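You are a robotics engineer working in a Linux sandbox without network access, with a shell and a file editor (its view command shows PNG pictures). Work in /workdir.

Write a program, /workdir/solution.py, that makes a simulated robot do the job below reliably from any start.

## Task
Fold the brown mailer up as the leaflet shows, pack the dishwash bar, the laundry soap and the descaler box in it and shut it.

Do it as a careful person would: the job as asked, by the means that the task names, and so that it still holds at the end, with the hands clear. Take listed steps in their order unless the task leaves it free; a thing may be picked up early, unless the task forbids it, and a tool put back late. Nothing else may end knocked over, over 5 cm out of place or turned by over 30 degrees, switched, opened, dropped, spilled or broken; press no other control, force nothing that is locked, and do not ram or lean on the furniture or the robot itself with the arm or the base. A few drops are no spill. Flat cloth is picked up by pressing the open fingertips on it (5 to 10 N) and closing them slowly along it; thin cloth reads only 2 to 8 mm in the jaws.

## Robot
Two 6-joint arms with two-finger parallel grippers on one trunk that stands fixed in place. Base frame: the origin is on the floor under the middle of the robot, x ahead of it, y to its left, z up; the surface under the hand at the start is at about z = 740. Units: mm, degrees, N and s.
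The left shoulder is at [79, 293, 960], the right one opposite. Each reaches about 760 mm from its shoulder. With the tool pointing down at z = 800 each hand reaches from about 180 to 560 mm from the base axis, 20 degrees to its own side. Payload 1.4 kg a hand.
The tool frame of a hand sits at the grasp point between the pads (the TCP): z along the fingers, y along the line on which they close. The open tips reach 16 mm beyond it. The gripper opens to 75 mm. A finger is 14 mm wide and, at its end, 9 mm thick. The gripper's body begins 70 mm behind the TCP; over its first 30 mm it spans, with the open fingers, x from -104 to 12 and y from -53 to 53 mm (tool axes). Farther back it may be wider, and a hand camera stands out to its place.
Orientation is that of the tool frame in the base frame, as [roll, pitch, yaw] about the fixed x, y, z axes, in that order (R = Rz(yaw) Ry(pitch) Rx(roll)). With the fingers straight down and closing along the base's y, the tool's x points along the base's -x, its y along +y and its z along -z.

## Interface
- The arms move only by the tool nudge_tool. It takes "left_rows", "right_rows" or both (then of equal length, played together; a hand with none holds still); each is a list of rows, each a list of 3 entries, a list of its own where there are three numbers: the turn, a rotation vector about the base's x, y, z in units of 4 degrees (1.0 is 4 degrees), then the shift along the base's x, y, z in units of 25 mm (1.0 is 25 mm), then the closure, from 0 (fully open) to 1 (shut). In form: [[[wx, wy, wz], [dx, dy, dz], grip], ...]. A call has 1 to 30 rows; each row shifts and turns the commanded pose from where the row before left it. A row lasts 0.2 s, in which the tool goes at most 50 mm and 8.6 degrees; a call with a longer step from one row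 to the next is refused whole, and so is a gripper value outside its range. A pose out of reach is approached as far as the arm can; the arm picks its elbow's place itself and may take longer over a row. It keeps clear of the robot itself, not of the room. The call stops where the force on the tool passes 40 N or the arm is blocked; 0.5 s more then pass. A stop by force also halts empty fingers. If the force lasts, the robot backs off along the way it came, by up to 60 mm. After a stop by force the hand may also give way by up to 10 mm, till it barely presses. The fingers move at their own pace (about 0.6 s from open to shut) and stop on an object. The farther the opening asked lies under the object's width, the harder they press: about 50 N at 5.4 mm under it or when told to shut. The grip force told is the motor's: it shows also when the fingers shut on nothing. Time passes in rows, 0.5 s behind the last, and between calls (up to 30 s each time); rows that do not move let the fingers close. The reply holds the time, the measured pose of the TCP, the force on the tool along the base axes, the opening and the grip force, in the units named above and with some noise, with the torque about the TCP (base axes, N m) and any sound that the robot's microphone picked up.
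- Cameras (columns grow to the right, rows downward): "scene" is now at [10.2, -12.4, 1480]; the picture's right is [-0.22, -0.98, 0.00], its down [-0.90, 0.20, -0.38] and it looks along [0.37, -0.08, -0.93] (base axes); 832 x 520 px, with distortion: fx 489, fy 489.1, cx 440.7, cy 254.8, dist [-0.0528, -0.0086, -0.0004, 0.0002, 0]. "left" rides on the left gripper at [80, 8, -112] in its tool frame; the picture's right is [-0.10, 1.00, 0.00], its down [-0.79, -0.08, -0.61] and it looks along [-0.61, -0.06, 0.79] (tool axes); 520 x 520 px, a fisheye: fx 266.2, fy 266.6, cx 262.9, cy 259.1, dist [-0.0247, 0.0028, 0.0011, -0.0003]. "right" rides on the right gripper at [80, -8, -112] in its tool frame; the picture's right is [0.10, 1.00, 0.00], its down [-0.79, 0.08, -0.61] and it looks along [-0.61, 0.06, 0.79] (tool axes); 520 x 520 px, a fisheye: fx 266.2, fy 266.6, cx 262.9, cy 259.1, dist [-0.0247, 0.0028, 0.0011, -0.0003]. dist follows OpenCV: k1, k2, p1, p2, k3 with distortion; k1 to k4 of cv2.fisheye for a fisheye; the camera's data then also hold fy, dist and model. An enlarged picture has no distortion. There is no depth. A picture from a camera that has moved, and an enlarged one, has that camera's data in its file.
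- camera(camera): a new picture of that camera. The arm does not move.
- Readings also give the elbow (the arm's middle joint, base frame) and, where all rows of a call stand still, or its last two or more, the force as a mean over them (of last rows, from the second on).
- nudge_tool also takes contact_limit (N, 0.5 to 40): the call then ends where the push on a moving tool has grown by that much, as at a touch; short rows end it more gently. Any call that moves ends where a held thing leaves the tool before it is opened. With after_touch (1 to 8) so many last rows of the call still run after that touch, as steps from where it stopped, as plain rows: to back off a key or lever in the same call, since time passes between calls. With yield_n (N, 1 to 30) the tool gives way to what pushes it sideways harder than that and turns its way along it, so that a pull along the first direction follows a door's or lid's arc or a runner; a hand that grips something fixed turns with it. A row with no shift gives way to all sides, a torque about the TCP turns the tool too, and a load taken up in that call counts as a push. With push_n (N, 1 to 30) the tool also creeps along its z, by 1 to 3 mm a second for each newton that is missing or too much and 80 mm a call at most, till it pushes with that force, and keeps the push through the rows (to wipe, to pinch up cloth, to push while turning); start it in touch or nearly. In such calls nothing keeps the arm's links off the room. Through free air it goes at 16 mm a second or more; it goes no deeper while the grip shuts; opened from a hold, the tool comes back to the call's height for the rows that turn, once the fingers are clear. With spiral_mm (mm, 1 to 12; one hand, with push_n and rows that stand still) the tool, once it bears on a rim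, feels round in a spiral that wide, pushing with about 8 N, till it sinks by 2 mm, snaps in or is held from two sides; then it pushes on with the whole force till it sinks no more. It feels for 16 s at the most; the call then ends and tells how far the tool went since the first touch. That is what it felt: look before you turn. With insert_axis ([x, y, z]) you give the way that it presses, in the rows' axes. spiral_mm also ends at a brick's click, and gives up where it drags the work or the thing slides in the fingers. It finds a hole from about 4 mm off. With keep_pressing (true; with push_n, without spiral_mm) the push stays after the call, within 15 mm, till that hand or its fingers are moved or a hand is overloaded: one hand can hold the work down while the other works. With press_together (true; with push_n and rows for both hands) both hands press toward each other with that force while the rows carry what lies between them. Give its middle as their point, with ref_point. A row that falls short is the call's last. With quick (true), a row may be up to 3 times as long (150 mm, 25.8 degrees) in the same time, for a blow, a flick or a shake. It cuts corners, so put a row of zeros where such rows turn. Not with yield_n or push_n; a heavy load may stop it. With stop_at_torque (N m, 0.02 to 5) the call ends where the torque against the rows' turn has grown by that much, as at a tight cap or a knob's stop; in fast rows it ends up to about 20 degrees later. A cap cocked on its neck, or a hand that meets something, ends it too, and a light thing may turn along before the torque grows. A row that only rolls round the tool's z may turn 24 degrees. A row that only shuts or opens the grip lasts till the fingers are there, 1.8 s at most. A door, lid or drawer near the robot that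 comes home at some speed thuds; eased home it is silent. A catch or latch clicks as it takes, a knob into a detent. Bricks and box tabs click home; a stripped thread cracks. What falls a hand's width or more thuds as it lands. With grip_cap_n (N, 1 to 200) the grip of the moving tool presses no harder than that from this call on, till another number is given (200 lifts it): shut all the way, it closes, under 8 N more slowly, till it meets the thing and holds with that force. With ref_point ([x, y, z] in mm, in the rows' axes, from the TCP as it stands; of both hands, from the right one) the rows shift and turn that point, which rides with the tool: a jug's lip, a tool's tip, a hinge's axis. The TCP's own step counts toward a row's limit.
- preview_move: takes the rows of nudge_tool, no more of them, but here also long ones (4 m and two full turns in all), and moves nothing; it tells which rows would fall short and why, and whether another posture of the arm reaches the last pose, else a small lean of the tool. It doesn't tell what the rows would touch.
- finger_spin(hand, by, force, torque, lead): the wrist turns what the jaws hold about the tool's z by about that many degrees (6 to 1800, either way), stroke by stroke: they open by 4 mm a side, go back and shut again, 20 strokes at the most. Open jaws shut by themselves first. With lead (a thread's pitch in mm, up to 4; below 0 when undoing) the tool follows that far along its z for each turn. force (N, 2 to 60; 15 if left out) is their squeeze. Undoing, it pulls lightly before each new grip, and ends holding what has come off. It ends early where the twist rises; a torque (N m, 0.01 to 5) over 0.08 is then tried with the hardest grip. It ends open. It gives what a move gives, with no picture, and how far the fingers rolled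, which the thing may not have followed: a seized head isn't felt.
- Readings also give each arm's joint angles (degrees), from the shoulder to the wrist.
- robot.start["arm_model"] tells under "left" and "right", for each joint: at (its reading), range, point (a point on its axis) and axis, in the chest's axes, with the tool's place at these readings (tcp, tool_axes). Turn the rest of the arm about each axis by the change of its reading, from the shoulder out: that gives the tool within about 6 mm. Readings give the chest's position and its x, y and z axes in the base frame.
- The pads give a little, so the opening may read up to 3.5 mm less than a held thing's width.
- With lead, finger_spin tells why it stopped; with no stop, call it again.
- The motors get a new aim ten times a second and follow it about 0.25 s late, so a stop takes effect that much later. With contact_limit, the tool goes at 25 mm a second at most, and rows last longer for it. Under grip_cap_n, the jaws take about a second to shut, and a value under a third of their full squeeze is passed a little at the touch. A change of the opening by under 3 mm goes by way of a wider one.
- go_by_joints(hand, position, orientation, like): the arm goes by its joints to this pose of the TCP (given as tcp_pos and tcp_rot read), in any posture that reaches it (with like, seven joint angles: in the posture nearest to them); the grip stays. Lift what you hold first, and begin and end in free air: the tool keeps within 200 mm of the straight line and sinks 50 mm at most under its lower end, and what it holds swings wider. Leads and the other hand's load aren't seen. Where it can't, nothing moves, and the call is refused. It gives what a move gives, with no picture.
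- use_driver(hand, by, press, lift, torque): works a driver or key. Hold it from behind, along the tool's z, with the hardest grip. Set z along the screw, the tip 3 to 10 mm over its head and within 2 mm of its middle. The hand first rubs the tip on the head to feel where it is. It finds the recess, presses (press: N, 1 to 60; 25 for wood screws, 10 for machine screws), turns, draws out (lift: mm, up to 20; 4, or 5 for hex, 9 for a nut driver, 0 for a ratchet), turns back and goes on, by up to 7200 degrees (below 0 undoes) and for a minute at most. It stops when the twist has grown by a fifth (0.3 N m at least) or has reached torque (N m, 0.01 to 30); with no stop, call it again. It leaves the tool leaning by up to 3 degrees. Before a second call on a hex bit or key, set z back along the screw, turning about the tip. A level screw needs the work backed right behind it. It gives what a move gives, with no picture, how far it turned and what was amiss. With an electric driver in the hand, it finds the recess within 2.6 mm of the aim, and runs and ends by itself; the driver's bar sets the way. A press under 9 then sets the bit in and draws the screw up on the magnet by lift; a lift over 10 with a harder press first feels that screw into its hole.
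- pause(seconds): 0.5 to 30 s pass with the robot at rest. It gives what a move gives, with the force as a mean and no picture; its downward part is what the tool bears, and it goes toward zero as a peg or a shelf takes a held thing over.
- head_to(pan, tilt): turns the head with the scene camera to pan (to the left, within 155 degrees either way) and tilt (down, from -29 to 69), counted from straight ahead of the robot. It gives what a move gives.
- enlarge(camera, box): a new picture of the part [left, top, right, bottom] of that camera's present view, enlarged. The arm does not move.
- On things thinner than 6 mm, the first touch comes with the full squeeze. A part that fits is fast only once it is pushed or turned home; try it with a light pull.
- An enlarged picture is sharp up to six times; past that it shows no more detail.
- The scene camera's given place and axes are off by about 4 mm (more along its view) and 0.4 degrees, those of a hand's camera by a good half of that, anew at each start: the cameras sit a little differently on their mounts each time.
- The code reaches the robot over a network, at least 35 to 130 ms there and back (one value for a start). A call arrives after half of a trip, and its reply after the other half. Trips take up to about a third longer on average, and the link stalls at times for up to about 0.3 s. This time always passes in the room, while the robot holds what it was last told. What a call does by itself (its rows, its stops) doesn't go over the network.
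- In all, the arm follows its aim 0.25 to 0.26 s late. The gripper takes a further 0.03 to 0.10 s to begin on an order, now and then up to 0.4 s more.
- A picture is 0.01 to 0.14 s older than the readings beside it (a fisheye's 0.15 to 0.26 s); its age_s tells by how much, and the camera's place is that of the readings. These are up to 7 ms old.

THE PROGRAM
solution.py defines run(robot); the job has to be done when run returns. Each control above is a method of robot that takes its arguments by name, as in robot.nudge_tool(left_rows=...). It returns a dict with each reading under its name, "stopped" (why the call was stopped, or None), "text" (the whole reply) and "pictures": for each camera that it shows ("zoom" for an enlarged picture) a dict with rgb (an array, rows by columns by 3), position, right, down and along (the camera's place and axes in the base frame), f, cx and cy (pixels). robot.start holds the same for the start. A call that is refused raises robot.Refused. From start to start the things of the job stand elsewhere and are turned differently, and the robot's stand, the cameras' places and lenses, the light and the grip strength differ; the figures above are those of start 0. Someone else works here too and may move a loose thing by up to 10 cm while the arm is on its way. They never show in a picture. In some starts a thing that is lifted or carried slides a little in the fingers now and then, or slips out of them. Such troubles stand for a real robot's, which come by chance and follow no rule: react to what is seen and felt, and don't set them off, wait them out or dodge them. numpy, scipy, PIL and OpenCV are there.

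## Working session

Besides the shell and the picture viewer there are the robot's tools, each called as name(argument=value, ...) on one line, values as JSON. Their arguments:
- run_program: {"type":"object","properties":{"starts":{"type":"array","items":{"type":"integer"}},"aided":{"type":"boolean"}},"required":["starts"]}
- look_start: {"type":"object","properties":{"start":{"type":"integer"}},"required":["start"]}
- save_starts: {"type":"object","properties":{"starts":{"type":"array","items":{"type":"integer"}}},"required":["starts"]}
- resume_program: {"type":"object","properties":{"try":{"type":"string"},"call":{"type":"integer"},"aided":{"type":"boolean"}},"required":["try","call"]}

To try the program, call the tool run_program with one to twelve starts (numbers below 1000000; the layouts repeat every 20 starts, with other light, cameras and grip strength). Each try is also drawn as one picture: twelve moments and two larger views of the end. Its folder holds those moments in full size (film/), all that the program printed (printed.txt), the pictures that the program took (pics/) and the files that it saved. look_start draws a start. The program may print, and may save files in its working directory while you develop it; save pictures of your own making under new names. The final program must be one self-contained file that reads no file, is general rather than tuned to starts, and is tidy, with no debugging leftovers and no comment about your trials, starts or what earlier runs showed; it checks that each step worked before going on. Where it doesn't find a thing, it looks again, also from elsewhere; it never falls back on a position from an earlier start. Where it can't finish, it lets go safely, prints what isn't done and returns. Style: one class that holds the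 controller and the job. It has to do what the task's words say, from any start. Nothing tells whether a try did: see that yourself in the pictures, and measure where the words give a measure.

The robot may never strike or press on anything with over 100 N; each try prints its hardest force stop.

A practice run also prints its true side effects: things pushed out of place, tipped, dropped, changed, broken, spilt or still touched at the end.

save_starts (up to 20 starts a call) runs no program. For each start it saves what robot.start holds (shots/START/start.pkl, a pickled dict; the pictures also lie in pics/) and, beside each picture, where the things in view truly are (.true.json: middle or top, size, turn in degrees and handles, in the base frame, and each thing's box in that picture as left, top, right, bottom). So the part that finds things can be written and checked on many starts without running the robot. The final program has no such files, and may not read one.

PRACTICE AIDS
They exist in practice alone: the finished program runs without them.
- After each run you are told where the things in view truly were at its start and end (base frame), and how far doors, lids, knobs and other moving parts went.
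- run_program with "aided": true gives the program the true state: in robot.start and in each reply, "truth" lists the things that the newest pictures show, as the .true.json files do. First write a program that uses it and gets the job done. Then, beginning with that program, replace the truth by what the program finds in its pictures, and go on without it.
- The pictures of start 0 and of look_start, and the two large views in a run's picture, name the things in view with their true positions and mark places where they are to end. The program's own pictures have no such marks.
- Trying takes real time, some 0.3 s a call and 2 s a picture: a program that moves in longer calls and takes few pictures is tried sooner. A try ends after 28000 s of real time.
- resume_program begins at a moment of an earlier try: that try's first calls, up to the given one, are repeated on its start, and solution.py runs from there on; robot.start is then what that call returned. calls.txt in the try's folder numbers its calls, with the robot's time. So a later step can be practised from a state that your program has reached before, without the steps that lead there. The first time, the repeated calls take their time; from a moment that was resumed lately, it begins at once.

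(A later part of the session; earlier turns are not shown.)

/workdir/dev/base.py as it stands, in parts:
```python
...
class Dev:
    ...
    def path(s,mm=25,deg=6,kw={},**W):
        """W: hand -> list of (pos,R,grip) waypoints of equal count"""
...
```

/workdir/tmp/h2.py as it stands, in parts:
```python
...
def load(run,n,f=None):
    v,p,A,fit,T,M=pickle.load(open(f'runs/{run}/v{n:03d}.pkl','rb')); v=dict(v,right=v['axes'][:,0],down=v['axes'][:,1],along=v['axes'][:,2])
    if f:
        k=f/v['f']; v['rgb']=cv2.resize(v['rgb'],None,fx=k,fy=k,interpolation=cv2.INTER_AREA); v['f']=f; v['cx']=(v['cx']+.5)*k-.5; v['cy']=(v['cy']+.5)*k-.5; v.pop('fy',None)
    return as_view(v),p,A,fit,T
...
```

```bash
cd /workdir && cat src/b_ctrl.py && cat src/e_main.py && cat dev/x3.py && cat dev/x1.py && cat build.py
```

```text
class MailerPacker:
    """Controller and job.

    One Kalman filter holds the joint offsets of both arms, the scene camera's error and the
    mailer's place. Each hand works in the mailer's frame as its own camera saw that last.
    """

    SLOT = {"left": slice(0, 6), "right": slice(6, 12), "scene": slice(12, 18), "mailer": slice(18, 21)}

    def __init__(self, robot):
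        self.robot = robot
        self.reading = robot.start
        self.chest = np.array(robot.start["chest position"], float)
        self.state = np.zeros(21)
        self.covariance = np.diag(np.array([2.0] * 12 + [4, 4, 6, 0.4, 0.4, 0.4] + [50, 50, 20])**2)
        self.angles, self.settled = {}, set()
        self.products, self.carried = {}, None
        self.clicks = 0
        self.aim = {hand: self.read_pose(hand) for hand in HANDS}
        self.grip = {hand: 0.0 for hand in HANDS}
        self.frame, self.mount = {}, {}
        self.tip_shift = {hand: np.zeros(3) for hand in HANDS}
        for hand in HANDS:
            view, (axes, place) = as_view(robot.start["pictures"][hand]), self.aim[hand]
            self.mount[hand] = (axes.T @ view["axes"], axes.T @ (view["position"] - place))

    # Kinematics. A pose is (axes, place); "read" poses are the motors', the others are true.

    def read_pose(self, hand):
        return (Rotation.from_euler("xyz", self.reading[f"{hand}_tcp_rot"], degrees=True).as_matrix(),
                np.array(self.reading[f"{hand}_tcp_pos"], float))

    def forward(self, hand, joints):
        """The tool's pose at these joint angles, and the Jacobian of its tips (per degree)."""
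        model = self.robot.start["arm_model"][hand]
        axes, shift, points, directions = np.eye(3), self.chest, [], []
        for index, angle in zip(JOINTS, joints):
            point, axis = np.array(model["point"][index]), model["axis"][index]
            points.append(axes @ point + shift)
            directions.append(axes @ axis)
            rotation = turn(axis, angle - model["at"][index])
            axes, shift = axes @ rotation, shift + axes @ (point - rotation @ point)
        pose = (axes @ np.array(model["tool_axes"]).T, axes @ model["tcp"] + shift)
        lever = pose[1] + pose[0] @ TIP - np.array(points)
        return pose, np.vstack([np.radians(np.cross(directions, lever)).T, np.array(directions).T])

    def inverse(self, hand, pose, margin=0.0, offsets=0.0):
        """Joint angles for a pose, kept that far inside their ranges, and how far they miss it."""
        low, high = np.array(self.robot.start["arm_model"][hand]["range"], float)[JOINTS].T + offsets
        joints = np.array(self.reading[f"{hand}_joint angles"], float)[JOINTS]
        joints[2] = max(joints[2], 45)
        weight = np.array([1, 1, 1, 3.5, 3.5, 3.5])
        for _ in range(40):
            (axes, place), jacobian = self.forward(hand, joints)
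            miss = weight * np.r_[pose[1] + pose[0] @ TIP - place - axes @ TIP, turn_vector(pose[0] @ axes.T)]
            if np.linalg.norm(miss) < 0.03:
                break
            jacobian = jacobian * weight[:, None]
            step = np.linalg.solve(jacobian.T @ jacobian + 0.01 * np.eye(6), jacobian.T @ miss)
            joints = joints + step * min(1, 30 / np.abs(step).max())
            joints[5] = (joints[5] + 180) % 360 - 180
            joints[:5] = np.clip(joints, low + margin, high - margin)[:5]
        return joints, np.linalg.norm(miss) + max(0, abs(joints[5]) - high[5] + margin)

    def offset_pose(self, hand, pose, sense, force=None):
        """A read pose made true (sense 1), or the aim for a true pose and a force on the tips (-1)."""
        joints, _ = self.inverse(hand, pose)
        (axes, place), jacobian = self.forward(hand, joints)
        joints = joints + sense * self.state[self.SLOT[hand]]
        if force is not None:
            joints += np.degrees(np.degrees(jacobian[:3].T @ force) / 1000 / STIFFNESS)
        (new_axes, new_place), _ = self.forward(hand, joints)
        return Rotation.from_matrix(new_axes @ axes.T @ pose[0]).as_matrix(), pose[1] + new_place - place

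    def mailer_pose(self):
        x, y, yaw = self.state[self.SLOT["mailer"]]
        return turn(UP, yaw), np.array([x, y, TABLE_Z])

    def to_base(self, hand, tips, axes):
        """The tool's pose in the base frame for its tips' place and axes in the mailer's frame."""
        frame_axes, origin = self.frame.get(hand) or self.mailer_pose()
        return frame_axes @ axes, frame_axes @ (np.asarray(tips, float) - axes @ TIP) + origin

    def where(self, hand, pose=None):
        """The place of the fingertips and the tool's axes in the mailer's frame."""
        frame_axes, origin = self.frame.get(hand) or self.mailer_pose()
        axes, place = self.offset_pose(hand, pose or self.read_pose(hand), 1)
        return frame_axes.T @ (place + axes @ TIP - origin), frame_axes.T @ axes

    def aimed(self, hand):
        """Where the fingertips would be in the mailer's frame if nothing held them back."""
        return self.where(hand, self.aim[hand])[0]

    def lag(self, hand):
        return self.where(hand)[0] - self.aimed(hand)

    def reaches(self, hand, tips, axes):
        joints, miss = self.inverse(hand, self.to_base(hand, tips, axes), margin=6, offsets=self.state[self.SLOT[hand]])
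        return miss < 0.5 and joints[2] - self.state[self.SLOT[hand]][2] > 36

    def from_shoulder(self, hand, tips):
        frame_axes, origin = self.frame.get(hand) or self.mailer_pose()
        return tips - frame_axes.T @ (self.robot.start["arm_model"][hand]["point"][0] + self.chest - origin)

    def lean_for(self, hand, ways, along=None):
        """The least lean, away from the shoulder or along a line, with which a hand reaches all these Ways."""
        outward = self.from_shoulder(hand, np.mean([way[0] for way in ways], 0))
        if along is not None:
            outward = along * np.sign(along @ outward)
        for degrees in range(0, 55, 5):
            lean = turn(np.cross(outward, UP), degrees)
            if all(self.reaches(hand, way[0], lean @ way[1]) for way in ways):
                return lean
        raise RuntimeError(f"the {hand} hand does not reach its work")

    def leaning(self, hand, places, axes, along=None):
        return self.lean_for(hand, [(place, axes) for place in places], along) @ axes

    # Motion

    def send(self, poses, step=45.0, restarts=4, moving=None, **options):
        """Plays read poses (hand -> list of (axes, place, grip)) as rows; False if that is stopped.

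        The way is taken up again where the robot halts only because card has slid out of the jaws,
        or because of a jolt on the hand that holds the mailer down.
        """
        rows, stages, moving = {hand: [] for hand in poses}, [], moving or list(poses)
        for index, stage in enumerate(zip(*poses.values())):
            legs = {}
            for hand, (axes, place, grip) in zip(poses, stage):
                legs[hand] = (turn_vector(axes @ self.aim[hand][0].T), place - self.aim[hand][1], self.grip[hand], grip)
                self.aim[hand], self.grip[hand] = (axes, place), grip
            n = max(max(np.linalg.norm(w) / min(8.0, step / 3), np.linalg.norm(d) / step)
                    for w, d, _, _ in legs.values())
            n = max(1, int(np.ceil(n)))
            stages += [index] * n
            for hand, (w, d, old, new) in legs.items():
                rows[hand] += [[(w / 4 / n).tolist(), (d / 25 / n).tolist(), float(old + (new - old) * (k + 1) / n)]
                               for k in range(n)]
        for first in range(0, len(stages), 30):
            self.reading = self.robot.nudge_tool(
                **{f"{hand}_rows": rows[hand][first:first + 30] for hand in rows}, **options)
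            self.clicks += self.reading["text"].count("click")
            if self.reading["stopped"]:
                resting = {hand: [(*self.aim[hand], self.grip[hand])] for hand in HANDS if hand not in poses}
                self.aim = {hand: self.read_pose(hand) for hand in HANDS}
                halt = re.search(r"row (\d+) \((\w+) hand\)", self.reading["stopped"])
                if not (halt and restarts and (halt[2] not in moving or "left the tool" in self.reading["stopped"])):
                    return False
                row = first + int(halt[1]) - 1
                self.grip.update({hand: rows[hand][row][2] for hand in rows})
                ahead = {hand: [(*self.aim[hand], self.grip[hand])] + poses[hand][stages[row]:] for hand in poses}
                stay = {hand: pose * (stages[-1] - stages[row] + 2) for hand, pose in resting.items()}
                return self.send({**ahead, **stay}, min(step, 20), restarts - 1, moving, **options)
            short = [hand for hand in rows if f"{hand} hand out of reach" in self.reading["text"]]
            if short:
                self.aim.update({hand: self.read_pose(hand) for hand in short})
                return False
        return True

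    def move(self, paths, step=45.0, **options):
        """Moves hands together along paths of Way points in the mailer's frame."""
        poses = {}
        for hand, path in paths.items():
            poses[hand], grip = [], self.grip[hand]
            for way in (Way(*point) for point in path):
                grip = grip if way.grip is None else way.grip
                push = None if way.force is None else self.mailer_pose()[0] @ way.force
                poses[hand].append((*self.offset_pose(hand, self.to_base(hand, way.tips, way.axes), -1, push), grip))
        return self.send(poses, step, **options)

    def go(self, hand, *path, **options):
        """Moves one hand, and gives the job up if it does not get through."""
        if not self.move({hand: path}, **options):
            raise RuntimeError(f"the {hand} hand was stopped on its way")

    def go_both(self, paths, **options):
        if not self.move(paths, **options):
            raise RuntimeError("the hands were stopped on their way")

    def follow(self, hand, ways, together=1, step=25, near=9.0, counted=(1, 1, 0)):
        """Moves along Ways, so many at a time, and makes up for what the soft joints fall short."""
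        extra = np.zeros(3)
        for first in range(0, len(ways), together):
            part = ways[first:first + together]
            for _ in range(3):
                self.go(hand, *(way._replace(tips=way.tips + extra) for way in part), step=step)
                miss = (part[-1].tips - self.where(hand)[0]) * counted; self.note('follow %s' % miss.round(), hand)
                extra, part = np.clip(extra + 0.6 * miss, -18, 18), part[-1:]
                if np.linalg.norm(miss) < near:
                    break
            if np.linalg.norm(miss) > max(near, 7):
                raise RuntimeError(f"the {hand} hand is held back")

    def press(self, hand, force, seconds=1.0, direction=-UP):
        """Has the robot push with this force for a while, and works out how far its aim has crept."""
        axis = self.mailer_pose()[0] @ direction / np.linalg.norm(direction)
        rows = [[[0, 0, 0], [0, 0, 0], self.grip[hand]]] * round(5 * seconds)
        self.reading = self.robot.nudge_tool(**{f"{hand}_rows": rows}, push_n=force, insert_axis=axis.tolist())
        if self.reading["stopped"]:
            self.aim = {hand: self.read_pose(hand) for hand in HANDS}
            raise RuntimeError(f"the {hand} hand was stopped while it pressed")
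        joints = self.inverse(hand, self.read_pose(hand))[0]
        along = np.linalg.solve(self.forward(hand, joints)[1], np.r_[axis, 0, 0, 0])
        stiffness = along * STIFFNESS * np.radians(1)**2 * 1000
        creep = (force - stiffness @ (self.inverse(hand, self.aim[hand])[0] - joints)) / (stiffness @ along)
        self.aim[hand] = (self.aim[hand][0], self.aim[hand][1] + creep * axis); self.note('press %.1f'%creep, hand)

    def touch_down(self, hand, place, axes, depth=15.0):
        """Lowers the tips onto the surface expected at a place; gives the height at which they rest."""
        pose = self.to_base(hand, place, axes)
        give = (self.offset_pose(hand, pose, 0, UP)[1] - pose[1])[2]
        step = float(np.clip(14 * give, 1.5, 4.0))
        free = self.reading[f"{hand}_contact_force"][2]
        for aim in np.arange(min(2.5, 5 - 2 * step), -depth, -step):
            self.go(hand, (np.asarray(place) + aim * UP, axes), step=12)
            height = self.where(hand)[0][2]
            if height > place[2] + aim + 2.2 or self.reading[f"{hand}_contact_force"][2] > free + 6:
                return height
        return place[2]

    def rise(self, hand, height):
        """Takes a hand straight up into free air, where it is known to stand at its aim."""
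        tips, axes = self.where(hand)
        if tips[2] < height - 5:
            tips[2] = height
            with suppress(RuntimeError):      # a wrist that is near its stop goes up as it is
                axes = self.leaning(hand, [tips], axes)
            self.go(hand, (tips, axes))
        if np.linalg.norm(self.lag(hand)) > 3:
            self.aim[hand] = self.read_pose(hand)

    def travel(self, hand, tips, axes, grip=None, height=110):
        """Takes a hand to a place over the work, turning it the way that its joints can."""
        self.rise(hand, height)
        here, end = self.where(hand)[0], np.array([*tips[:2], max(tips[2], height)])
        high = self.leaning(hand, [end], axes) if tips[2] < height else axes
        first, last = (self.inverse(hand, pose)[0] for pose in (self.read_pose(hand), self.to_base(hand, end, high)))
        frame_axes = (self.frame.get(hand) or self.mailer_pose())[0]
        turned = [(here + f * (end - here), frame_axes.T @ self.forward(hand, first + f * (last - first))[0][0], grip)
                  for f in (0.33, 0.67) if np.abs(last - first).max() > 50]
        self.go(hand, *turned, (end, high, grip), *([(tips, axes)] if tips[2] < height else []))

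    # Sight

    def view_of(self, camera, picture=None):
        """A picture with its camera's true pose, a pivot, and how the filter's state moves it."""
        view = as_view(picture or self.robot.camera(camera=camera)["pictures"][camera])
        if camera == "scene":
            error = self.state[self.SLOT["scene"]]
            view["position"] = view["position"] + error[:3]
            view["axes"] = turn_by(error[3:]) @ view["axes"]
            view["pivot"], view["jacobian"] = view["position"], np.eye(6)
            return view
        mount_axes, mount_place = self.mount[camera]
        axes = view["axes"] @ mount_axes.T
        view["read"] = (axes, view["position"] - axes @ mount_place)
        axes, place = self.offset_pose(camera, view["read"], 1)
        view["tool"] = (axes, place)
        view["axes"], view["position"] = axes @ mount_axes, place + axes @ (mount_place - self.tip_shift[camera])
        view["pivot"] = place + axes @ TIP
        view["jacobian"] = self.forward(camera, self.inverse(camera, view["read"])[0])[1]
        return view

    def enlarged(self, camera, view, points, border):
        """An enlarged view that takes in these points of the base frame."""
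        pixels = project(view, points)
        size = np.array(view["light"].shape[::-1])
        middle = (pixels.min(0) + pixels.max(0)) / 2
        half = size * min(0.5, ((np.ptp(pixels, axis=0) / 2 + border) / size).max())
        middle = np.clip(middle, half, size - half)
        box = [int(v) for v in (*(middle - half), *(middle + half))]
        return self.robot.enlarge(camera=camera, box=box)["pictures"]["zoom"]

    def absorb(self, camera, view, slack, loose=None, others=()):
        """Fits the mailer to a view and updates the filter.

        Slack is how far it may have slid, loose how far creases may have turned, and others
        lists further sets of crease angles that are taken if they fit clearly better.
        """
        pose = self.mailer_pose()
        covariance = self.covariance.copy()
        covariance[self.SLOT["mailer"], self.SLOT["mailer"]] += np.diag([slack, slack, slack / 3])**2
        effect = np.zeros((6, 21))
        effect[:, self.SLOT[camera]] = -view["jacobian"]
        effect[:, self.SLOT["mailer"]] = np.array(
            [[1, 0, 0, 0, 0, 0], [0, 1, 0, 0, 0, 0], [*np.radians(np.cross(UP, view["pivot"] - pose[1])), *UP]]).T
        own = [0.3] * 3 + [0.05] * 3 if camera == "scene" else [1.8] * 3 + [0.35] * 3
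        spread = effect @ covariance @ effect.T + np.diag(own)**2
        loose = {**{name: 2.5 for name, angle in self.angles.items() if angle}, **(loose or {})}
        loose = {name: deviation for name, deviation in loose.items() if name not in self.settled}
        fits = []
        for other in ({}, *others):
            for reaches in ((12, 8, 5, 3, 3, 3), (36, 26, 18, 12, 8, 5, 3, 3)):
                fit = fit_outline(view, pose, {**self.angles, **other}, view["pivot"], spread, loose, reaches)
                fits.append((fit["found"] * fit["share"] * (0.96 if other else 1), fit))
                if fit["share"] > 0.85:
                    break
        best = max(fits, key=lambda scored: scored[0])[1]
        if best["found"] < 35 or best["share"] < 0.5:
            return None
        gain = covariance @ effect.T @ np.linalg.inv(spread)
        self.state = self.state + gain @ best["change"]
        self.covariance = covariance + gain @ (best["spread"] - spread) @ gain.T
        lid, self.angles, self.frame = self.angles.get("lid", 0.0), best["angles"], {}
        if camera == "scene" and not any("lid" in other for other in others):
            self.angles["lid"] = lid      # its far edge may lie before the leaflet's brown drawings
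        if camera != "scene":
            axes, place = self.offset_pose(camera, view["read"], 1)
            rotation = axes @ view["tool"][0].T
            self.frame[camera] = (rotation @ best["pose"][0], rotation @ (best["pose"][1] - view["tool"][1]) + place)
        return best

    def survey(self, span=130, twist=40, loose=None, others=()):
        """Searches the scene camera's picture for the mailer."""
        view = self.view_of("scene")
        axes, origin = search_outline(view, self.mailer_pose(), self.angles, span, twist)
        before = self.state.copy()
        self.state[self.SLOT["mailer"]] = [*origin[:2], np.degrees(np.arctan2(axes[1, 0], axes[0, 0]))]
        fit = self.absorb("scene", view, 15, loose, others)
        if fit is None:
            self.state = before
        return view if fit else None

    def inspect(self, *others):
        """Measures all creases with both hands out of the way; others are states that may have come about."""
        self.park(*HANDS)
        loose = {name: 7.0 for angles in (self.angles, *others) for name, angle in angles.items() if angle}
        view = self.view_of("scene")
        for slack, enough in ((15, 0.7), (5, 0.5)):
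            axes, origin = self.mailer_pose()
            rim = np.vstack([RIMS[name][0] @ a.T + o for angles in ({}, self.angles)
                             for name, (a, o) in panel_frames(angles).items()])
            close = self.view_of("scene", self.enlarged("scene", view, rim @ axes.T + origin, 18))
            fit = self.absorb("scene", close, slack, loose, others)
            if fit and fit["share"] > enough:
                return
            self.survey(loose=loose, others=others)
        raise RuntimeError("the mailer is not seen as it should be")

    def look(self, hand, slack=4.0, loose=None, others=()):
        """Finds the mailer with a hand's camera, if need be with the scene camera's help.

        False if only the scene camera finds it.
        """
        place = self.mailer_pose()[1]
        fit = self.absorb(hand, self.view_of(hand), slack, loose, others)
        if fit is None:
            if not self.survey(loose=loose):
                raise RuntimeError("the mailer is not seen as it should be")
            fit = self.absorb(hand, self.view_of(hand), 10, loose, others)
        if np.linalg.norm(self.mailer_pose()[1] - place) > 15 + 2.5 * slack:
            raise RuntimeError("the mailer has moved")
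        return fit is not None

    def inspect_lid(self):
        """Measures the raised lid from the side, since the scene camera looks along its swing."""
        others = [{"lid": lid, "tuck": tuck}
                  for lid, tuck in ((94, 86), (77, 98), (55, 75), (35, 70), (15, 68), (-5, 68), (-5, 0))]
        for hand in HANDS[::-1]:
            self.park(OTHER[hand])
            s = SIDE[hand]
            self.travel(hand, np.array([200 * s, 40, 225.0]), attitude(90 * s, 35, 90 + 90 * s), 0.0, 225)
            seen = self.look(hand, 60, {"lid": 8, "tuck": 8}, others)
            if seen and self.angles["lid"] > 69:      # a small gap shows only from low down
                self.travel(hand, np.array([185 * s, 0, 115.0]), attitude(90 * s, 15, 90 + 90 * s))
                seen = self.look(hand, 4, {"lid": 6}, others[:2])
            self.park(hand)
            if seen:
                return
        raise RuntimeError("the lid is not seen")

    def find_fingertips(self, hand, view):
        """Measures where the open fingertips are in the hand's camera; False if they don't show."""
        axes, place = view["tool"]
        corners = [place + axes @ (TIP_CORNER + [0, y, 0]) for y in (-38, 38)]
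        close = as_view(self.enlarged(hand, view, corners, 26))
        axes, place = view["read"]
        pixels = [fingertip_pixel(close, place + axes @ (TIP_CORNER + [0, y, 0]), axes[:, 2]) for y in (-38, 38)]
        if any(pixel is None for pixel in pixels):
            return False
        a, b = rays(close, pixels) @ axes
        middle = (a + b) / np.linalg.norm(a + b)
        shift = self.mount[hand][1] + middle * 38 / np.tan(np.arccos(a @ b) / 2) - TIP_CORNER
        if np.linalg.norm(shift) > 12:
            return False
        self.tip_shift[hand] = shift
        return True


    # The job

    def steps(self):
        """The steps in their order: what each does, how, the crease angles it aims at, and the least that will do."""
        steps = [(f"crease the {hand} wing", partial(self.crease_wing, hand), {f"{hand} wing": 92}, 65)
                 for hand in HANDS[::-1]]
        steps += [("fold up the back wall", self.raise_back_wall, {"back": 78, "lid": -78}, 68),
                  ("start the front wall", self.start_front_wall, {"front": 27}, 17),
                  ("fold up the front wall", self.raise_front_wall, {"front": 88}, 80)]
        steps += [(f"fold in the {hand} {end} ear", partial(self.fold_ear, hand, end), {f"{hand} {end} ear": 92}, 84)
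                  for hand in HANDS for end in ("front", "back")]
        for hand, stand, finish in (("right", self.stand_first_side, self.finish_first_side),
                                    ("left", self.stand_second_side, self.finish_second_side)):
            steps += [(f"fold up the {hand} wall", stand, {f"{hand} outer": 42}, 28),
                      (f"roll and lock the {hand} wall", finish,
                       {f"{hand} outer": 90, f"{hand} top": 85, f"{hand} inner": 95}, None)]
        steps += [("pack the products", self.pack, {}, None),
                  ("raise the lid", self.raise_lid, {"lid": -5}, -20),
                  ("fold the tuck", self.bend_tuck, {"tuck": 68}, 55),
                  ("shut the lid", self.shut_lid, {"lid": 94, "tuck": 86}, 86)]
        return steps

    @staticmethod
    def outcomes(before, goal, trouble):
        """The crease angles that a step may have left; after trouble, its first crease may have moved alone."""
        ways = [{name: before[name] + share * (goal[name] - before[name]) for name in goal}
                for share in (0, 0.33, 0.67, 1) if goal]
        return ways + [{**before, **dict([*way.items()][:1])} for way in ways[1:3] if trouble and len(goal) > 1]

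    def attempt(self, step, goal, least):
        """Does a step, and again if need be, until the first crease of its goal is seen at the least angle.

        A step without such an angle has to get through its own checks.
        """
        for _ in range(4):
            before, trouble = {name: self.angles.get(name, 0.0) for name in goal}, None
            try:
                step()
            except (RuntimeError, self.robot.Refused) as error:
                trouble = error; self.note('! %s' % error, *HANDS)
                self.get_clear()
            if "tuck" in goal:
                self.inspect_lid()
            else:
                self.inspect(*self.outcomes(before, goal, trouble))
            if trouble is None if least is None else self.angles.get(next(iter(goal)), 0.0) >= least:
                return
        raise RuntimeError(trouble or "the card does not stay folded")

    def give_up(self):
        """Leaves nothing in the hands and takes them out of the work, as far as they can still move."""
        for action in ([self.put_back] if self.carried else []) + [self.get_clear, partial(self.park, *HANDS)]:
            try:
                action()
            except (RuntimeError, self.robot.Refused) as trouble:
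                print(f"While letting go: {trouble}.")

    def do_job(self):
        left_to_do = self.steps()
        try:
            self.get_ready()
            while left_to_do:
                self.attempt(*left_to_do[0][1:])
                del left_to_do[0]
        except (RuntimeError, self.robot.Refused) as trouble:
            print(f"Stopped because {trouble}. Not done: {', '.join(step[0] for step in left_to_do)}.")
            self.give_up()
        else:
            print("The mailer is folded, packed and shut.")
exec_x1=None
STEPS='wr wl z start front lfe lbe rfe rbe stood right second left packed lid tuck shut'.split()
LAST=ARGS.get('last','shut')
def lies(s,name):
    t=s.robot.truth.get(name,{}); return I(s.local(np.array(t.get('centre',[0,0,0]))))+f"/t{t.get('tilt')}"
def lay_in(s):
    name,lean=s.carried
    if name not in s.dropped and len(s.dropped)<int(ARGS.get('drops',2)):
        s.dropped.add(name); s.rise('left',110); here,axes=s.where('left'); x=s.free_slot(name); end=np.array([x,-3,110.]); last=turn([0,1,0],-x/6)@attitude(0,lean)
        f=s.rng.uniform(0.08,1) if s.rng.random()<.5 else (s.rng.uniform(-135,-75)-here[0])/(x-here[0])
        a,b=(s.inverse('left',s.to_base('left',p,q))[0] for p,q in((here,axes),(end,last)))
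        s.travel('left',here+f*(end-here),s.mailer_pose()[0].T@s.forward('left',a+f*(b-a))[0][0],None,110)
        s.go('left',(*s.where('left'),0.1)); s.go('left',(*s.where('left'),1.0)); s.view_of('scene')
        print('\n DROP',s.robot.n,name[:4],'at',I(s.where('left')[0]),'->',lies(s,name),end=' ')
    MailerPacker.lay_in(s)
Dev.lay_in=lay_in
def main(d):
    d.quiet=('look','touch'); d.hush=True; d.dropped=set(); d.rng=np.random.default_rng(int(abs(sum(d.reading['left_tcp_pos']))*1000+d.reading['right_tcp_pos'][0]*10))
    d.get_ready()
    for tag,step in list(zip(STEPS,d.steps()))[:STEPS.index(LAST)+1]:
        d.tag=tag; d.attempt(*step[1:]); open('notes.txt','a').write(f'MARK {tag} {d.robot.n} {d.tr(True)}\n')
        if tag=='packed': print('packed',*[lies(d,n) for n in PRODUCTS])
        if tag=='shut': d.summary(tag)
STEPS='wr wl z start front lfe lbe rfe rbe stood right second left packed lid tuck shut'.split()
import sys
LOUD=ARGS.get('loud','').split(','); LAST=ARGS.get('last','shut')
def main(d):
    d.quiet=('look','touch'); d.hush=True
    if not d.key: d.get_ready(); d.mark('ready')
    if 'back' in d.settled: d.angles['back']=87.
    at=d.key.split(':')[1] if d.key else 'ready'
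    for tag,step in list(zip(STEPS,d.steps()))[STEPS.index(at)+1 if at!='ready' else 0:STEPS.index(LAST)+1]:
        d.hush=tag not in LOUD; d.tag=tag
        d.attempt(*step[1:]); d.mark(tag)
import sys,glob,os
# build.py experiment [run:mark ...]
s=''.join(open(f).read() for f in sorted(glob.glob('src/[a-x]_*.py')))+open('src/dev.py').read()
s=s.replace('np.where(free, 1, 0.25))}','np.where(free, 1, 0.25)), "good": good, "lit": lit, "pixels": pixels + normals * offset[:, None]}')
saved={}
ARGS=dict(a.split('=') for a in sys.argv[2:] if '=' in a)
for a in sys.argv[2:]:
    if '=' in a: continue
    r,m=a.split(':'); run=sorted(glob.glob(f'runs/{r}*'))[0]; n,b=open(f'{run}/mark_{m}.txt').read().split(); saved[a]=b; print('resume',os.path.basename(run),n)
s+=f'\nSAVED={saved!r}\nARGS={ARGS!r}\n'+open(f'dev/{sys.argv[1]}.py').read()+'''
def run(robot):
    key=None
    if SAVED:
        def off(k):
            r=pickle.loads(zlib.decompress(base64.b64decode(SAVED[k])))['reading']
            return abs(r['t']-robot.start['t'])+sum(np.abs(np.array(r[h+'_tcp_pos'])-robot.start[h+'_tcp_pos']).sum() for h in HANDS)
        key=min(SAVED,key=off)
    d=Dev(robot,SAVED.get(key)); d.key=key
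    try: main(d)
    except RuntimeError as e: print('GAVE UP',e); d.note('end',*HANDS)
    finally: d.done()
'''
open('solution.py','w').write(s); compile(s,'s','exec')
```

```bash
cd /workdir && sed -n '/^def find_product/,/^class /p' tmp/final_v1.py; sed -n '/^PRODUCTS/,/^$/p' tmp/final_v1.py; cat tmp/fp.py; cat tmp/fq.py; cat ed.py
```

```text
def find_product(view, name, centre, span, height=TABLE_Z + 12):
    """A product's middle and the heading of its long side, looked for within span of a place."""
    length, width, channel = PRODUCTS[name]
    steps = np.arange(-span, span + 1.0)
    x, y = np.meshgrid(centre[0] + steps, centre[1] + steps)
    pixels = project(view, np.stack([x, y, np.full_like(x, height)], -1)).astype(np.float32)
    top = cv2.remap(np.asarray(view["rgb"]), pixels[..., 0], pixels[..., 1], cv2.INTER_LINEAR)
    top = cv2.GaussianBlur(top.astype(np.float32), (0, 0), 1.0) + 4
    mask = (top[..., [channel]] >= top * RULING[channel]).all(2).astype(np.uint8)
    mask = cv2.morphologyEx(mask, cv2.MORPH_OPEN, np.ones((3, 3)))
    mask = cv2.morphologyEx(mask, cv2.MORPH_CLOSE, cv2.getStructuringElement(cv2.MORPH_ELLIPSE, (27, 27)))
    best, least = None, 22.0
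    for contour in cv2.findContours(mask, cv2.RETR_EXTERNAL, cv2.CHAIN_APPROX_SIMPLE)[0]:
        (u, v), (a, b), angle = cv2.minAreaRect(contour)
        miss = np.hypot(max(a, b) - length - 2, min(a, b) - width - 2)
        if miss < least and cv2.contourArea(cv2.convexHull(contour)) > 0.8 * a * b:
            best, least = (np.array([centre[0] + u - span, centre[1] + v - span, height]), angle + 90 * (a < b)), miss
    return best


class MailerPacker:
PRODUCTS = {"dishwash bar": (75, 48, 1), "laundry soap": (80, 45, 2), "descaler box": (70, 50, 0)}
RULING = ((1, 1.9, 1.9), (1.2, 1, 1.55), (1.75, 1.15, 1))   # by how much it exceeds red, green and blue

import runpy,pickle,glob,os,json,sys,numpy as np,cv2
N=runpy.run_path('tmp/clean.py')['run'].__globals__; O=runpy.run_path('tmp/final_v1.py')['run'].__globals__
fb=N['fit_block']; log=[]
def spy(*a): r=fb(*a); log.append(r); return r
N['fit_block']=spy; out=[]
for run in sys.argv[1:]:
    L=pickle.load(open(f'{run}/log.pkl','rb')); P=sorted(glob.glob(f'{run}/pics/*.png'),key=lambda p:int(os.path.basename(p).split('_')[0]))[3:]
    C=[e for e in L if e[1] in('camera','enlarge')]; assert len(C)==len(P)
    M={l.split()[1]:int(l.split()[2]) for l in open(run+'/notes.txt') if l.startswith('MARK')}; T={}
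    for e,p in zip(C,P):
        T.update({t['name']:t for t in e[2].get('truth',[])})
        if e[1]!='camera' or 'right' in p or not(e[0]<5 or M['left']<e[0]<M.get('packed',M['left']+70)): continue
        pic=json.load(open(p[:-3]+'json')); pic['rgb']=cv2.imread(p)[...,::-1].copy(); v=N['as_view'](pic); scene='scene' in p
        for n in N['PRODUCTS']:
            if n not in T: continue
            t=np.array(T[n]['centre']); a=((450,50),420) if scene else (t,150)
            if t[2]>800: continue
            log.clear(); f=N['find_product'](v,n,*a); o=O['find_product'](v,n,*a)
            out.append(dict(run=run,call=e[0],scene=scene,name=n,true=t,yaw=T[n]['yaw'],tilt=T[n].get('tilt'),new=f,old=o,fits=list(log),eye=v['position']))
pickle.dump(out,open(f'tmp/fp_{os.path.basename(sys.argv[1])[:3]}.pkl','wb'))
import pickle,numpy as np,glob
D=sum((pickle.load(open(f,'rb')) for f in glob.glob('tmp/fp_*.pkl')),[]); da=lambda a,b:(a-b+90)%180-90
for sc in(True,False):
    E=[d for d in D if d['scene']==sc and d['tilt'] in(0,180,None)]; B=[d for d in E if d['new'] and d['old']]
    print('scene' if sc else 'hand',len(E),'both',len(B),'old only',sum(bool(d['old'] and not d['new']) for d in E),'new only',sum(bool(d['new'] and not d['old']) for d in E),'called standing',sum(bool(d['new'] and d['new'][0][2]>758) for d in E))
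    print(' new-old mm',np.percentile([np.linalg.norm(d['new'][0]-d['old'][0]) for d in B],[50,90,100]).round(1),'angle err new/old',[np.percentile([abs(da(d[k][1],d['yaw'])) for d in B],[50,90,100]).round(1) for k in('new','old')],'pos err',[np.percentile([np.linalg.norm((d[k][0]-d['true'])[:2]) for d in B],[50,90,100]).round(1) for k in('new','old')])
    print(' miss',np.percentile([min(f[2] for f in d['fits'] if f[0][2]<758) for d in B],[50,90,100]).round(1))
    print(' other blobs',np.sort([f[2]*(2.5 if f[0][2]>758 else 1) for d in E for f in d['fits'] if np.linalg.norm((f[0]-d['true'])[:2])>60])[:8].round(1))
for d in D:
    if d['tilt'] not in(0,180,None): print(d['run'][-2:],d['call'],'S' if d['scene'] else 'H',d['tilt'],d['new'] and ((d['new'][0]-d['true']).round().tolist(),round(da(d['new'][1],d['yaw']))),[round(float(f[2]),1) for f in d['fits'] if np.linalg.norm((f[0]-d['true'])[:2])<60],end=' | ') if d['call']<442 else 0
class Ed:
    def __init__(s,f): s.f=f; s.s=open(f).read()
    def r(s,a,b,n=1):
        assert s.s.count(a)>=1,('missing',a); assert n==0 or s.s.count(a)==n,('count',s.s.count(a),a); s.s=s.s.replace(a,b); return s
    def cut(s,a,b,new):
        i=s.s.index(a); j=s.s.index(b,i) if b else len(s.s); s.s=s.s[:i]+new+s.s[j:]; return s
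    def w(s): open(s.f,'w').write(s.s)
```

```bash
cd /workdir && ls runs | tail -8; ls runs/128_start53/pics | tail -12; ls runs/128_start44/pics | tail -12; tail -5 runs/128_start53/printed.txt; tail -5 runs/128_start44/printed.txt; cat tmp/m.py; python3 tmp/fq.py
```

```text
127_start55
127_start56
128_start44
128_start50
128_start51
128_start52
128_start53
128_start54
986_left.json
986_left.png
991_scene.json
991_scene.png
992_zoom.json
992_zoom.png
994_scene.json
994_scene.png
996_scene.json
996_scene.png
999_scene.json
999_scene.png
639_left.json
639_left.png
642_scene.json
642_scene.png
644_left.json
644_left.png
647_scene.json
647_scene.png
650_scene.json
650_scene.png
651_zoom.json
651_zoom.png

 945 packed ! the dishwash bar could not be taken

 1128 packed ! the dishwash bar could not be taken
GAVE UP the dishwash bar could not be taken

 560 packed ! the dishwash bar could not be taken

 606 packed ! the dishwash bar could not be taken
GAVE UP the dishwash bar could not be taken
import sys,glob
from PIL import Image
run=sorted(glob.glob(f'runs/{sys.argv[1]}*'))[0]; w=int(sys.argv[2]); ims=[Image.open(f'{run}/f{int(n):03d}.jpg') for n in sys.argv[3:]]
ims=[i.resize((w,int(w*i.height/i.width)),Image.LANCZOS) for i in ims]; c=min(3,len(ims)); H=max(i.height for i in ims)
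W=Image.new('RGB',(w*c,H*((len(ims)+c-1)//c)))
for k,i in enumerate(ims): W.paste(i,(k%c*w,k//c*H))
W.save('tmp/m.png')
scene 322 both 314 old only 1 new only 0 called standing 0
 new-old mm [0.6 1.1 5.3] angle err new/old [array([0.7, 1.8, 9. ]), array([0.4, 1. , 2.7])] pos err [array([ 6.3, 12.4, 18. ]), array([ 6. , 12.7, 19. ])]
 miss [2.6 4.  6.9]
 other blobs []
hand 269 both 132 old only 8 new only 7 called standing 0
 new-old mm [3.3 4.3 4.9] angle err new/old [array([1.3, 3.1, 5.2]), array([1.4, 2.8, 5.2])] pos err [array([ 8. , 23.8, 43.7]), array([ 8.5, 22.1, 45.6])]
 miss [2.7 5.1 6.8]
 other blobs [22.6 23.4 45.9 59.6 63.5 65.9]
44 422 S 90 None [9.3, 3.5] | 44 424 H 90 None [] | 44 428 S 90 None [9.5, 3.6] | 44 430 H 90 ([-5.0, -0.0, 0.0], 3) [10.0, 2.2] | 44 433 S 90 None [9.4, 3.5] | 44 435 H 90 ([-4.0, -2.0, 0.0], 3) [10.5, 1.8] | 44 438 S 90 None [9.5, 3.6] | 44 440 H 90 ([-4.0, -5.0, 0.0], 3) [11.6, 1.1] | 52 415 S 61 ([20.0, 4.0, -28.0], -3) [1.0, 8.6] | 52 417 H 61 None [20.1, 15.1] | 52 422 S 61 ([20.0, 4.0, -28.0], -3) [1.0, 8.5] | 52 424 H 61 None [] | 52 435 S 60 ([19.0, 4.0, -28.0], -3) [1.2, 8.5] | 52 437 H 60 None [21.4, 15.7] | 53 398 S 90 None [15.1, 11.6] | 53 400 H 90 None [] | 53 404 S 90 None [15.8, 12.5] | 53 406 S 90 None [16.5, 13.3] | 53 409 S 90 None [16.2, 13.2] | 53 412 S 90 None [12.9, 8.4] | 53 415 H 90 None [] | 53 417 H 90 None [15.3, 11.7] | 53 419 H 90 ([13.0, -20.0, -12.0], -6) [4.9, 3.0] | 53 421 H 90 None [10.4, 14.1] | 53 424 S 90 None [15.7, 12.0] | 53 426 S 90 None [16.8, 13.8] | 53 429 S 90 None [16.3, 13.2] | 53 432 S 90 None [13.5, 8.8] | 53 435 H 90 None [] | 53 437 H 90 None [16.1, 12.5] | 53 439 H 90 ([13.0, -20.0, -12.0], -6) [4.9, 2.9] | 53 441 H 90 None [9.4, 13.1] | 
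```

```bash
cd /workdir && cat src/c_job.py | head -170
```

```text
    # Getting ready

    def park(self, *hands):
        """Takes hands up and out to their own sides, clear of the scene camera's view."""
        poses = {}
        for hand in hands:
            if self.aim[hand][1][2] < 900:
                self.rise(hand, 150)
            rest = (np.diag([-1.0, 1, -1]), np.array([270.0, -SIDE[hand] * 480, 1000]))
            first, last = (self.inverse(hand, pose)[0] for pose in (self.aim[hand], rest))
            poses[hand] = []
            for share in (0.2, 0.45, 0.7, 1):
                axes, place = self.forward(hand, first + share * (last - first))[0]
                place[2] = max(place[2], min(self.aim[hand][1][2] + 150 * share, 960))
                poses[hand].append((Rotation.from_matrix(axes).as_matrix(), place, self.grip[hand]))
        self.send(poses)

    def get_clear(self):
        """Takes the force off both hands at once, lets go of any card and backs out of the work."""
        self.send({hand: [(*self.read_pose(hand), self.grip[hand])] for hand in HANDS}, step=25)
        for hand in HANDS:
            tips, axes = self.where(hand)
            width = self.reading[f"{hand}_gripper_width"]
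            grip = max(0.0, 0.7 - width / 75) if 0.8 < width < 20 else self.grip[hand]
            if np.linalg.norm(tips) < 400:
                self.move({hand: [(tips, axes, grip)]})
                self.move({hand: [(tips - 60 * axes[:, 2], axes)]}, step=25)

    def find_mailer(self):
        for pan, tilt in ((-8, 60), (-25, 56), (12, 56)):
            self.reading = self.robot.head_to(pan=pan, tilt=tilt)
            self.state[self.SLOT["mailer"]] = [330, -140, -90]
            if self.survey(span=240, twist=60):
                return
        raise RuntimeError("the flat mailer is not found")

    def calibrate(self, hand):
        """Looks at the flat blank from several postures, which gives the arm's joint offsets."""
        s = SIDE[hand]
        measured = False
        for tips, spin, lean in (((50 * s, 110, 120), 0, 10), ((120 * s, 150, 80), 45 * s, 15),
                                 ((90 * s, 90, 90), -35 * s, 0)):
            square = turn(UP, -90 - self.state[20])
            tips = square @ tips
            while np.linalg.norm(self.from_shoulder(hand, tips)[:2]) > 590:
                tips -= 0.02 * self.from_shoulder(hand, tips) * [1, 1, 0]
            self.go(hand, (tips, self.leaning(hand, [tips], square @ attitude(spin, lean)), 0.0))
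            view = self.view_of(hand)
            if not measured and self.find_fingertips(hand, view):
                measured = True
                view = self.view_of(hand)
            if self.absorb(hand, view, 0.3) is None:
                self.look(hand, slack=40)
        self.park(hand)

    def get_ready(self):
        self.park(*HANDS)
        self.find_mailer()
        self.seek_products()
        self.calibrate("right")
        self.calibrate("left")

    def stand_aside(self, hand, y=100, far=190, height=150):
        place = np.array([far * SIDE[hand], y, 150])
        self.travel(hand, place, self.leaning(hand, [place], attitude()), height=height)

    # Holding and sliding

    def hold_down(self, hand, place, axes, force=16.0, height=110, against=(0, 0)):
        """Pins the card to the table with the shut fingertips, leaning against a push that is to come."""
        spot = np.array([*place, 3.0])
        axes = self.leaning(hand, [spot, spot + height * UP], axes)
        self.travel(hand, spot + height * UP, axes, 1.0, height)
        self.look(hand)
        self.go(hand, (spot + 14 * UP, axes))
        spot[2] = self.touch_down(hand, spot, axes)
        if spot[2] > 14:
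            raise RuntimeError("something is in the way of the hand that is to hold the mailer")
        self.go(hand, Way(spot, axes, force=0.9 * force * (0.27 * np.array([*against, 0]) - UP)), step=12)
        self.press(hand, force)

    def slide_blank(self):
        """Slides the flat blank under both hands' fingertips to where both reach its lid."""
        target = self.clear_of_tray(*CREASING_PLACE)
        for _ in range(5):
            x, y, yaw = target - self.state[self.SLOT["mailer"]]
            if np.hypot(x, y) < 18 and abs(yaw) < 7:
                return
            x, y, yaw = np.array([x, y, yaw]) / max(1, np.hypot(x, y) / 90, abs(yaw) / 40)
            self.frame = {}
            shift = self.mailer_pose()[0].T @ [x, y, 0]
            square = turn(UP, -90 - self.state[20])
            spots = {hand: np.array([SIDE[hand] * 135, 98, 3.0]) for hand in HANDS}
            ways = {hand: [turn(UP, yaw * f) @ spot + shift * f**0.6 for f in np.linspace(0, 1, 5)]
                    for hand, spot in spots.items()}
            axes = {hand: self.leaning(hand, way + [way[0] + 70 * UP, way[-1] + 70 * UP], square @ attitude())
                    for hand, way in ways.items()}
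            for hand in HANDS:
                self.travel(hand, spots[hand] + 70 * UP, axes[hand], 1.0, 70)
            self.look("right")
            self.go_both({hand: [(spots[hand] + 12 * UP, axes[hand])] for hand in HANDS})
            extra = {hand: (self.touch_down(hand, spots[hand], axes[hand]) - 3) * UP for hand in HANDS}
            drag = {hand: ways[hand][-1] - spots[hand] for hand in HANDS}
            force = {hand: 5 * drag[hand] / max(15, np.linalg.norm(drag[hand])) - 11 * UP for hand in HANDS}
            for part in (slice(0, 4), slice(4, 5), slice(4, 5)):
                self.move({hand: [Way(p + extra[hand], axes[hand], force=force[hand]) for p in ways[hand][part]]
                           for hand in HANDS}, step=12); self.note('slide', *HANDS)
                for hand in HANDS:
                    extra[hand] += np.clip(ways[hand][part][-1] - self.where(hand)[0], -12, 12) * [0.7, 0.7, 0]
            ends = {hand: self.where(hand)[0] for hand in HANDS}
            self.move({hand: [(ends[hand] + z * UP, axes[hand]) for z in (0, 10, 70)] for hand in HANDS}, step=25)
            across = ends["right"] - ends["left"]
            yaw = np.degrees(np.arctan2(across[1], across[0]))
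            middle = (ends["right"] + ends["left"]) / 2 - turn(UP, yaw) @ [0, 98, 0]
            self.state[self.SLOT["mailer"]] += [*(self.mailer_pose()[0] @ middle)[:2], yaw]
            self.look("right", slack=15)

    def clear_of_tray(self, x, yaw, room=0.0):
        """A place at this x, as near the middle and this yaw as may be, that leaves the blank room on its left."""
        rim = np.vstack([polygon for polygon, _, _ in RIMS.values()]) - [room, 0, 0]
        for y, turned in [(y, yaw) for y in range(-80, -215, -5)] + [(-215, yaw - less) for less in range(0, 24, 2)]:
            placed = rim @ turn(UP, turned).T + [x, y, 0]
            if all(np.hypot(*(placed - place)[:, :2].T).min() > 82 for place, _ in self.products.values()):
                break
        return x, y, turned

    # Folding

    def lift_edge(self, hand, name, at, length, axes, force):
        """Lifts a flap's free edge to some 30 degrees with the outer pad of the open gripper.

        A lying flap is bent up by friction alone, a little at a time: what stays of each bend
        lets the pad get a deeper hold. The force is what the crease takes at the edge.
        """
        root, out, up = hinge(name, at, self.angles)
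        edge = root + length * out
        level = self.leaning(hand, [edge - 30 * out + 70 * UP, edge - 65 * out + 30 * UP], axes, np.cross(UP, out))
        bends, misses, caught = 0, 0, False
        while misses < 7:
            if not caught:
                tool = turn(np.cross(UP, out), (1.5, 0, 3)[misses % 3]) @ level
                squeeze = -out * (1.6 * force + 7 + 0.5 * misses)
                self.travel(hand, pad_way(edge + 7 * out + 50 * UP, tool, -out, 75).tips, tool, 0.0, 80)
                self.look(hand, loose={name: 5})
                edge = root + length * out - 1.5 * UP
                beside = pad_way(edge + 7 * out, tool, -out, 75).tips
                self.go(hand, (beside + 8 * UP, tool))
                edge[2] += self.touch_down(hand, beside, tool) - beside[2]
            path = [pad_way(edge + 7 * out + UP, tool, -out, 75)] if caught else []
            self.go(hand, *path, *(pad_way(edge, tool, -out, 75, squeeze - press * UP) for press in (4, 4, 3)), step=10); self.note('lift sq',hand)
            angles = np.array([0.2, 0.6, 1]) * (21 if bends == 0 else 27)
            points = [edge + length * (swing(out, up, angle)[0] - out) for angle in angles]
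            path = [pad_way(point, tool, -out, 75, squeeze) for point in points]
            self.go(hand, *path, step=25); self.note('lift',hand)
            caught = self.lag(hand) @ out > 0.4 * (self.aimed(hand) - path[-1].tips) @ -out
            bends, misses = bends + caught, misses + (not caught)
            if bends > 2:
                return tool
            away = [*(edge + 7 * out)[:2], points[-1][2]] if caught else points[-1] + 30 * UP
            self.go(hand, pad_way(away, tool, -out, 75), step=20)
        raise RuntimeError(f"the {name} could not be lifted")

    def get_behind(self, hand, name, at, length, axes):
        """Lowers the outer pad behind a flap that stands at a slant; gives the tool's axes."""
        root, out, up = hinge(name, at, self.angles)

        def beside(tool):
            edge = root + length * swing(out, up, self.angles[name])[0]
            return pad_way(edge + 10 * out - min(18, edge[2] - 6) * UP, tool, -out, 75).tips
```

```bash
cd /workdir && cat > tmp/sh.py <<'E'
import pickle,glob,os,sys,json,numpy as np,cv2,runpy
N=runpy.run_path('tmp/clean.py')['run'].__globals__
ims=[]
for run,calls in (('runs/128_start53',(398,400,417,419)),('runs/128_start44',(422,424,430,440))):
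    L=pickle.load(open(f'{run}/log.pkl','rb')); P=sorted(glob.glob(f'{run}/pics/*.png'),key=lambda p:int(os.path.basename(p).split('_')[0]))[3:]
    C=[e for e in L if e[1] in('camera','enlarge')]; T={}
    row=[]
    for e,p in zip(C,P):
        T.update({t['name']:t for t in e[2].get('truth',[])})
        if e[0] in calls:
            pic=json.load(open(p[:-3]+'json')); im=cv2.imread(p); pic['rgb']=im[...,::-1].copy(); v=N['as_view'](pic)
            u=N['project'](v,np.array(T['dishwash bar']['centre'])).astype(int); r=70 if 'scene' in p else 150
            im=cv2.copyMakeBorder(im,400,400,400,400,0); u=np.clip(u,-200,800)+400
            row.append(cv2.resize(im[u[1]-r:u[1]+r,u[0]-r:u[0]+r],(300,300),interpolation=cv2.INTER_CUBIC))
    ims.append(np.hstack(row))
cv2.imwrite('tmp/m.png',np.vstack(ims))
E
python3 tmp/sh.py
```

```text
(no output)
```

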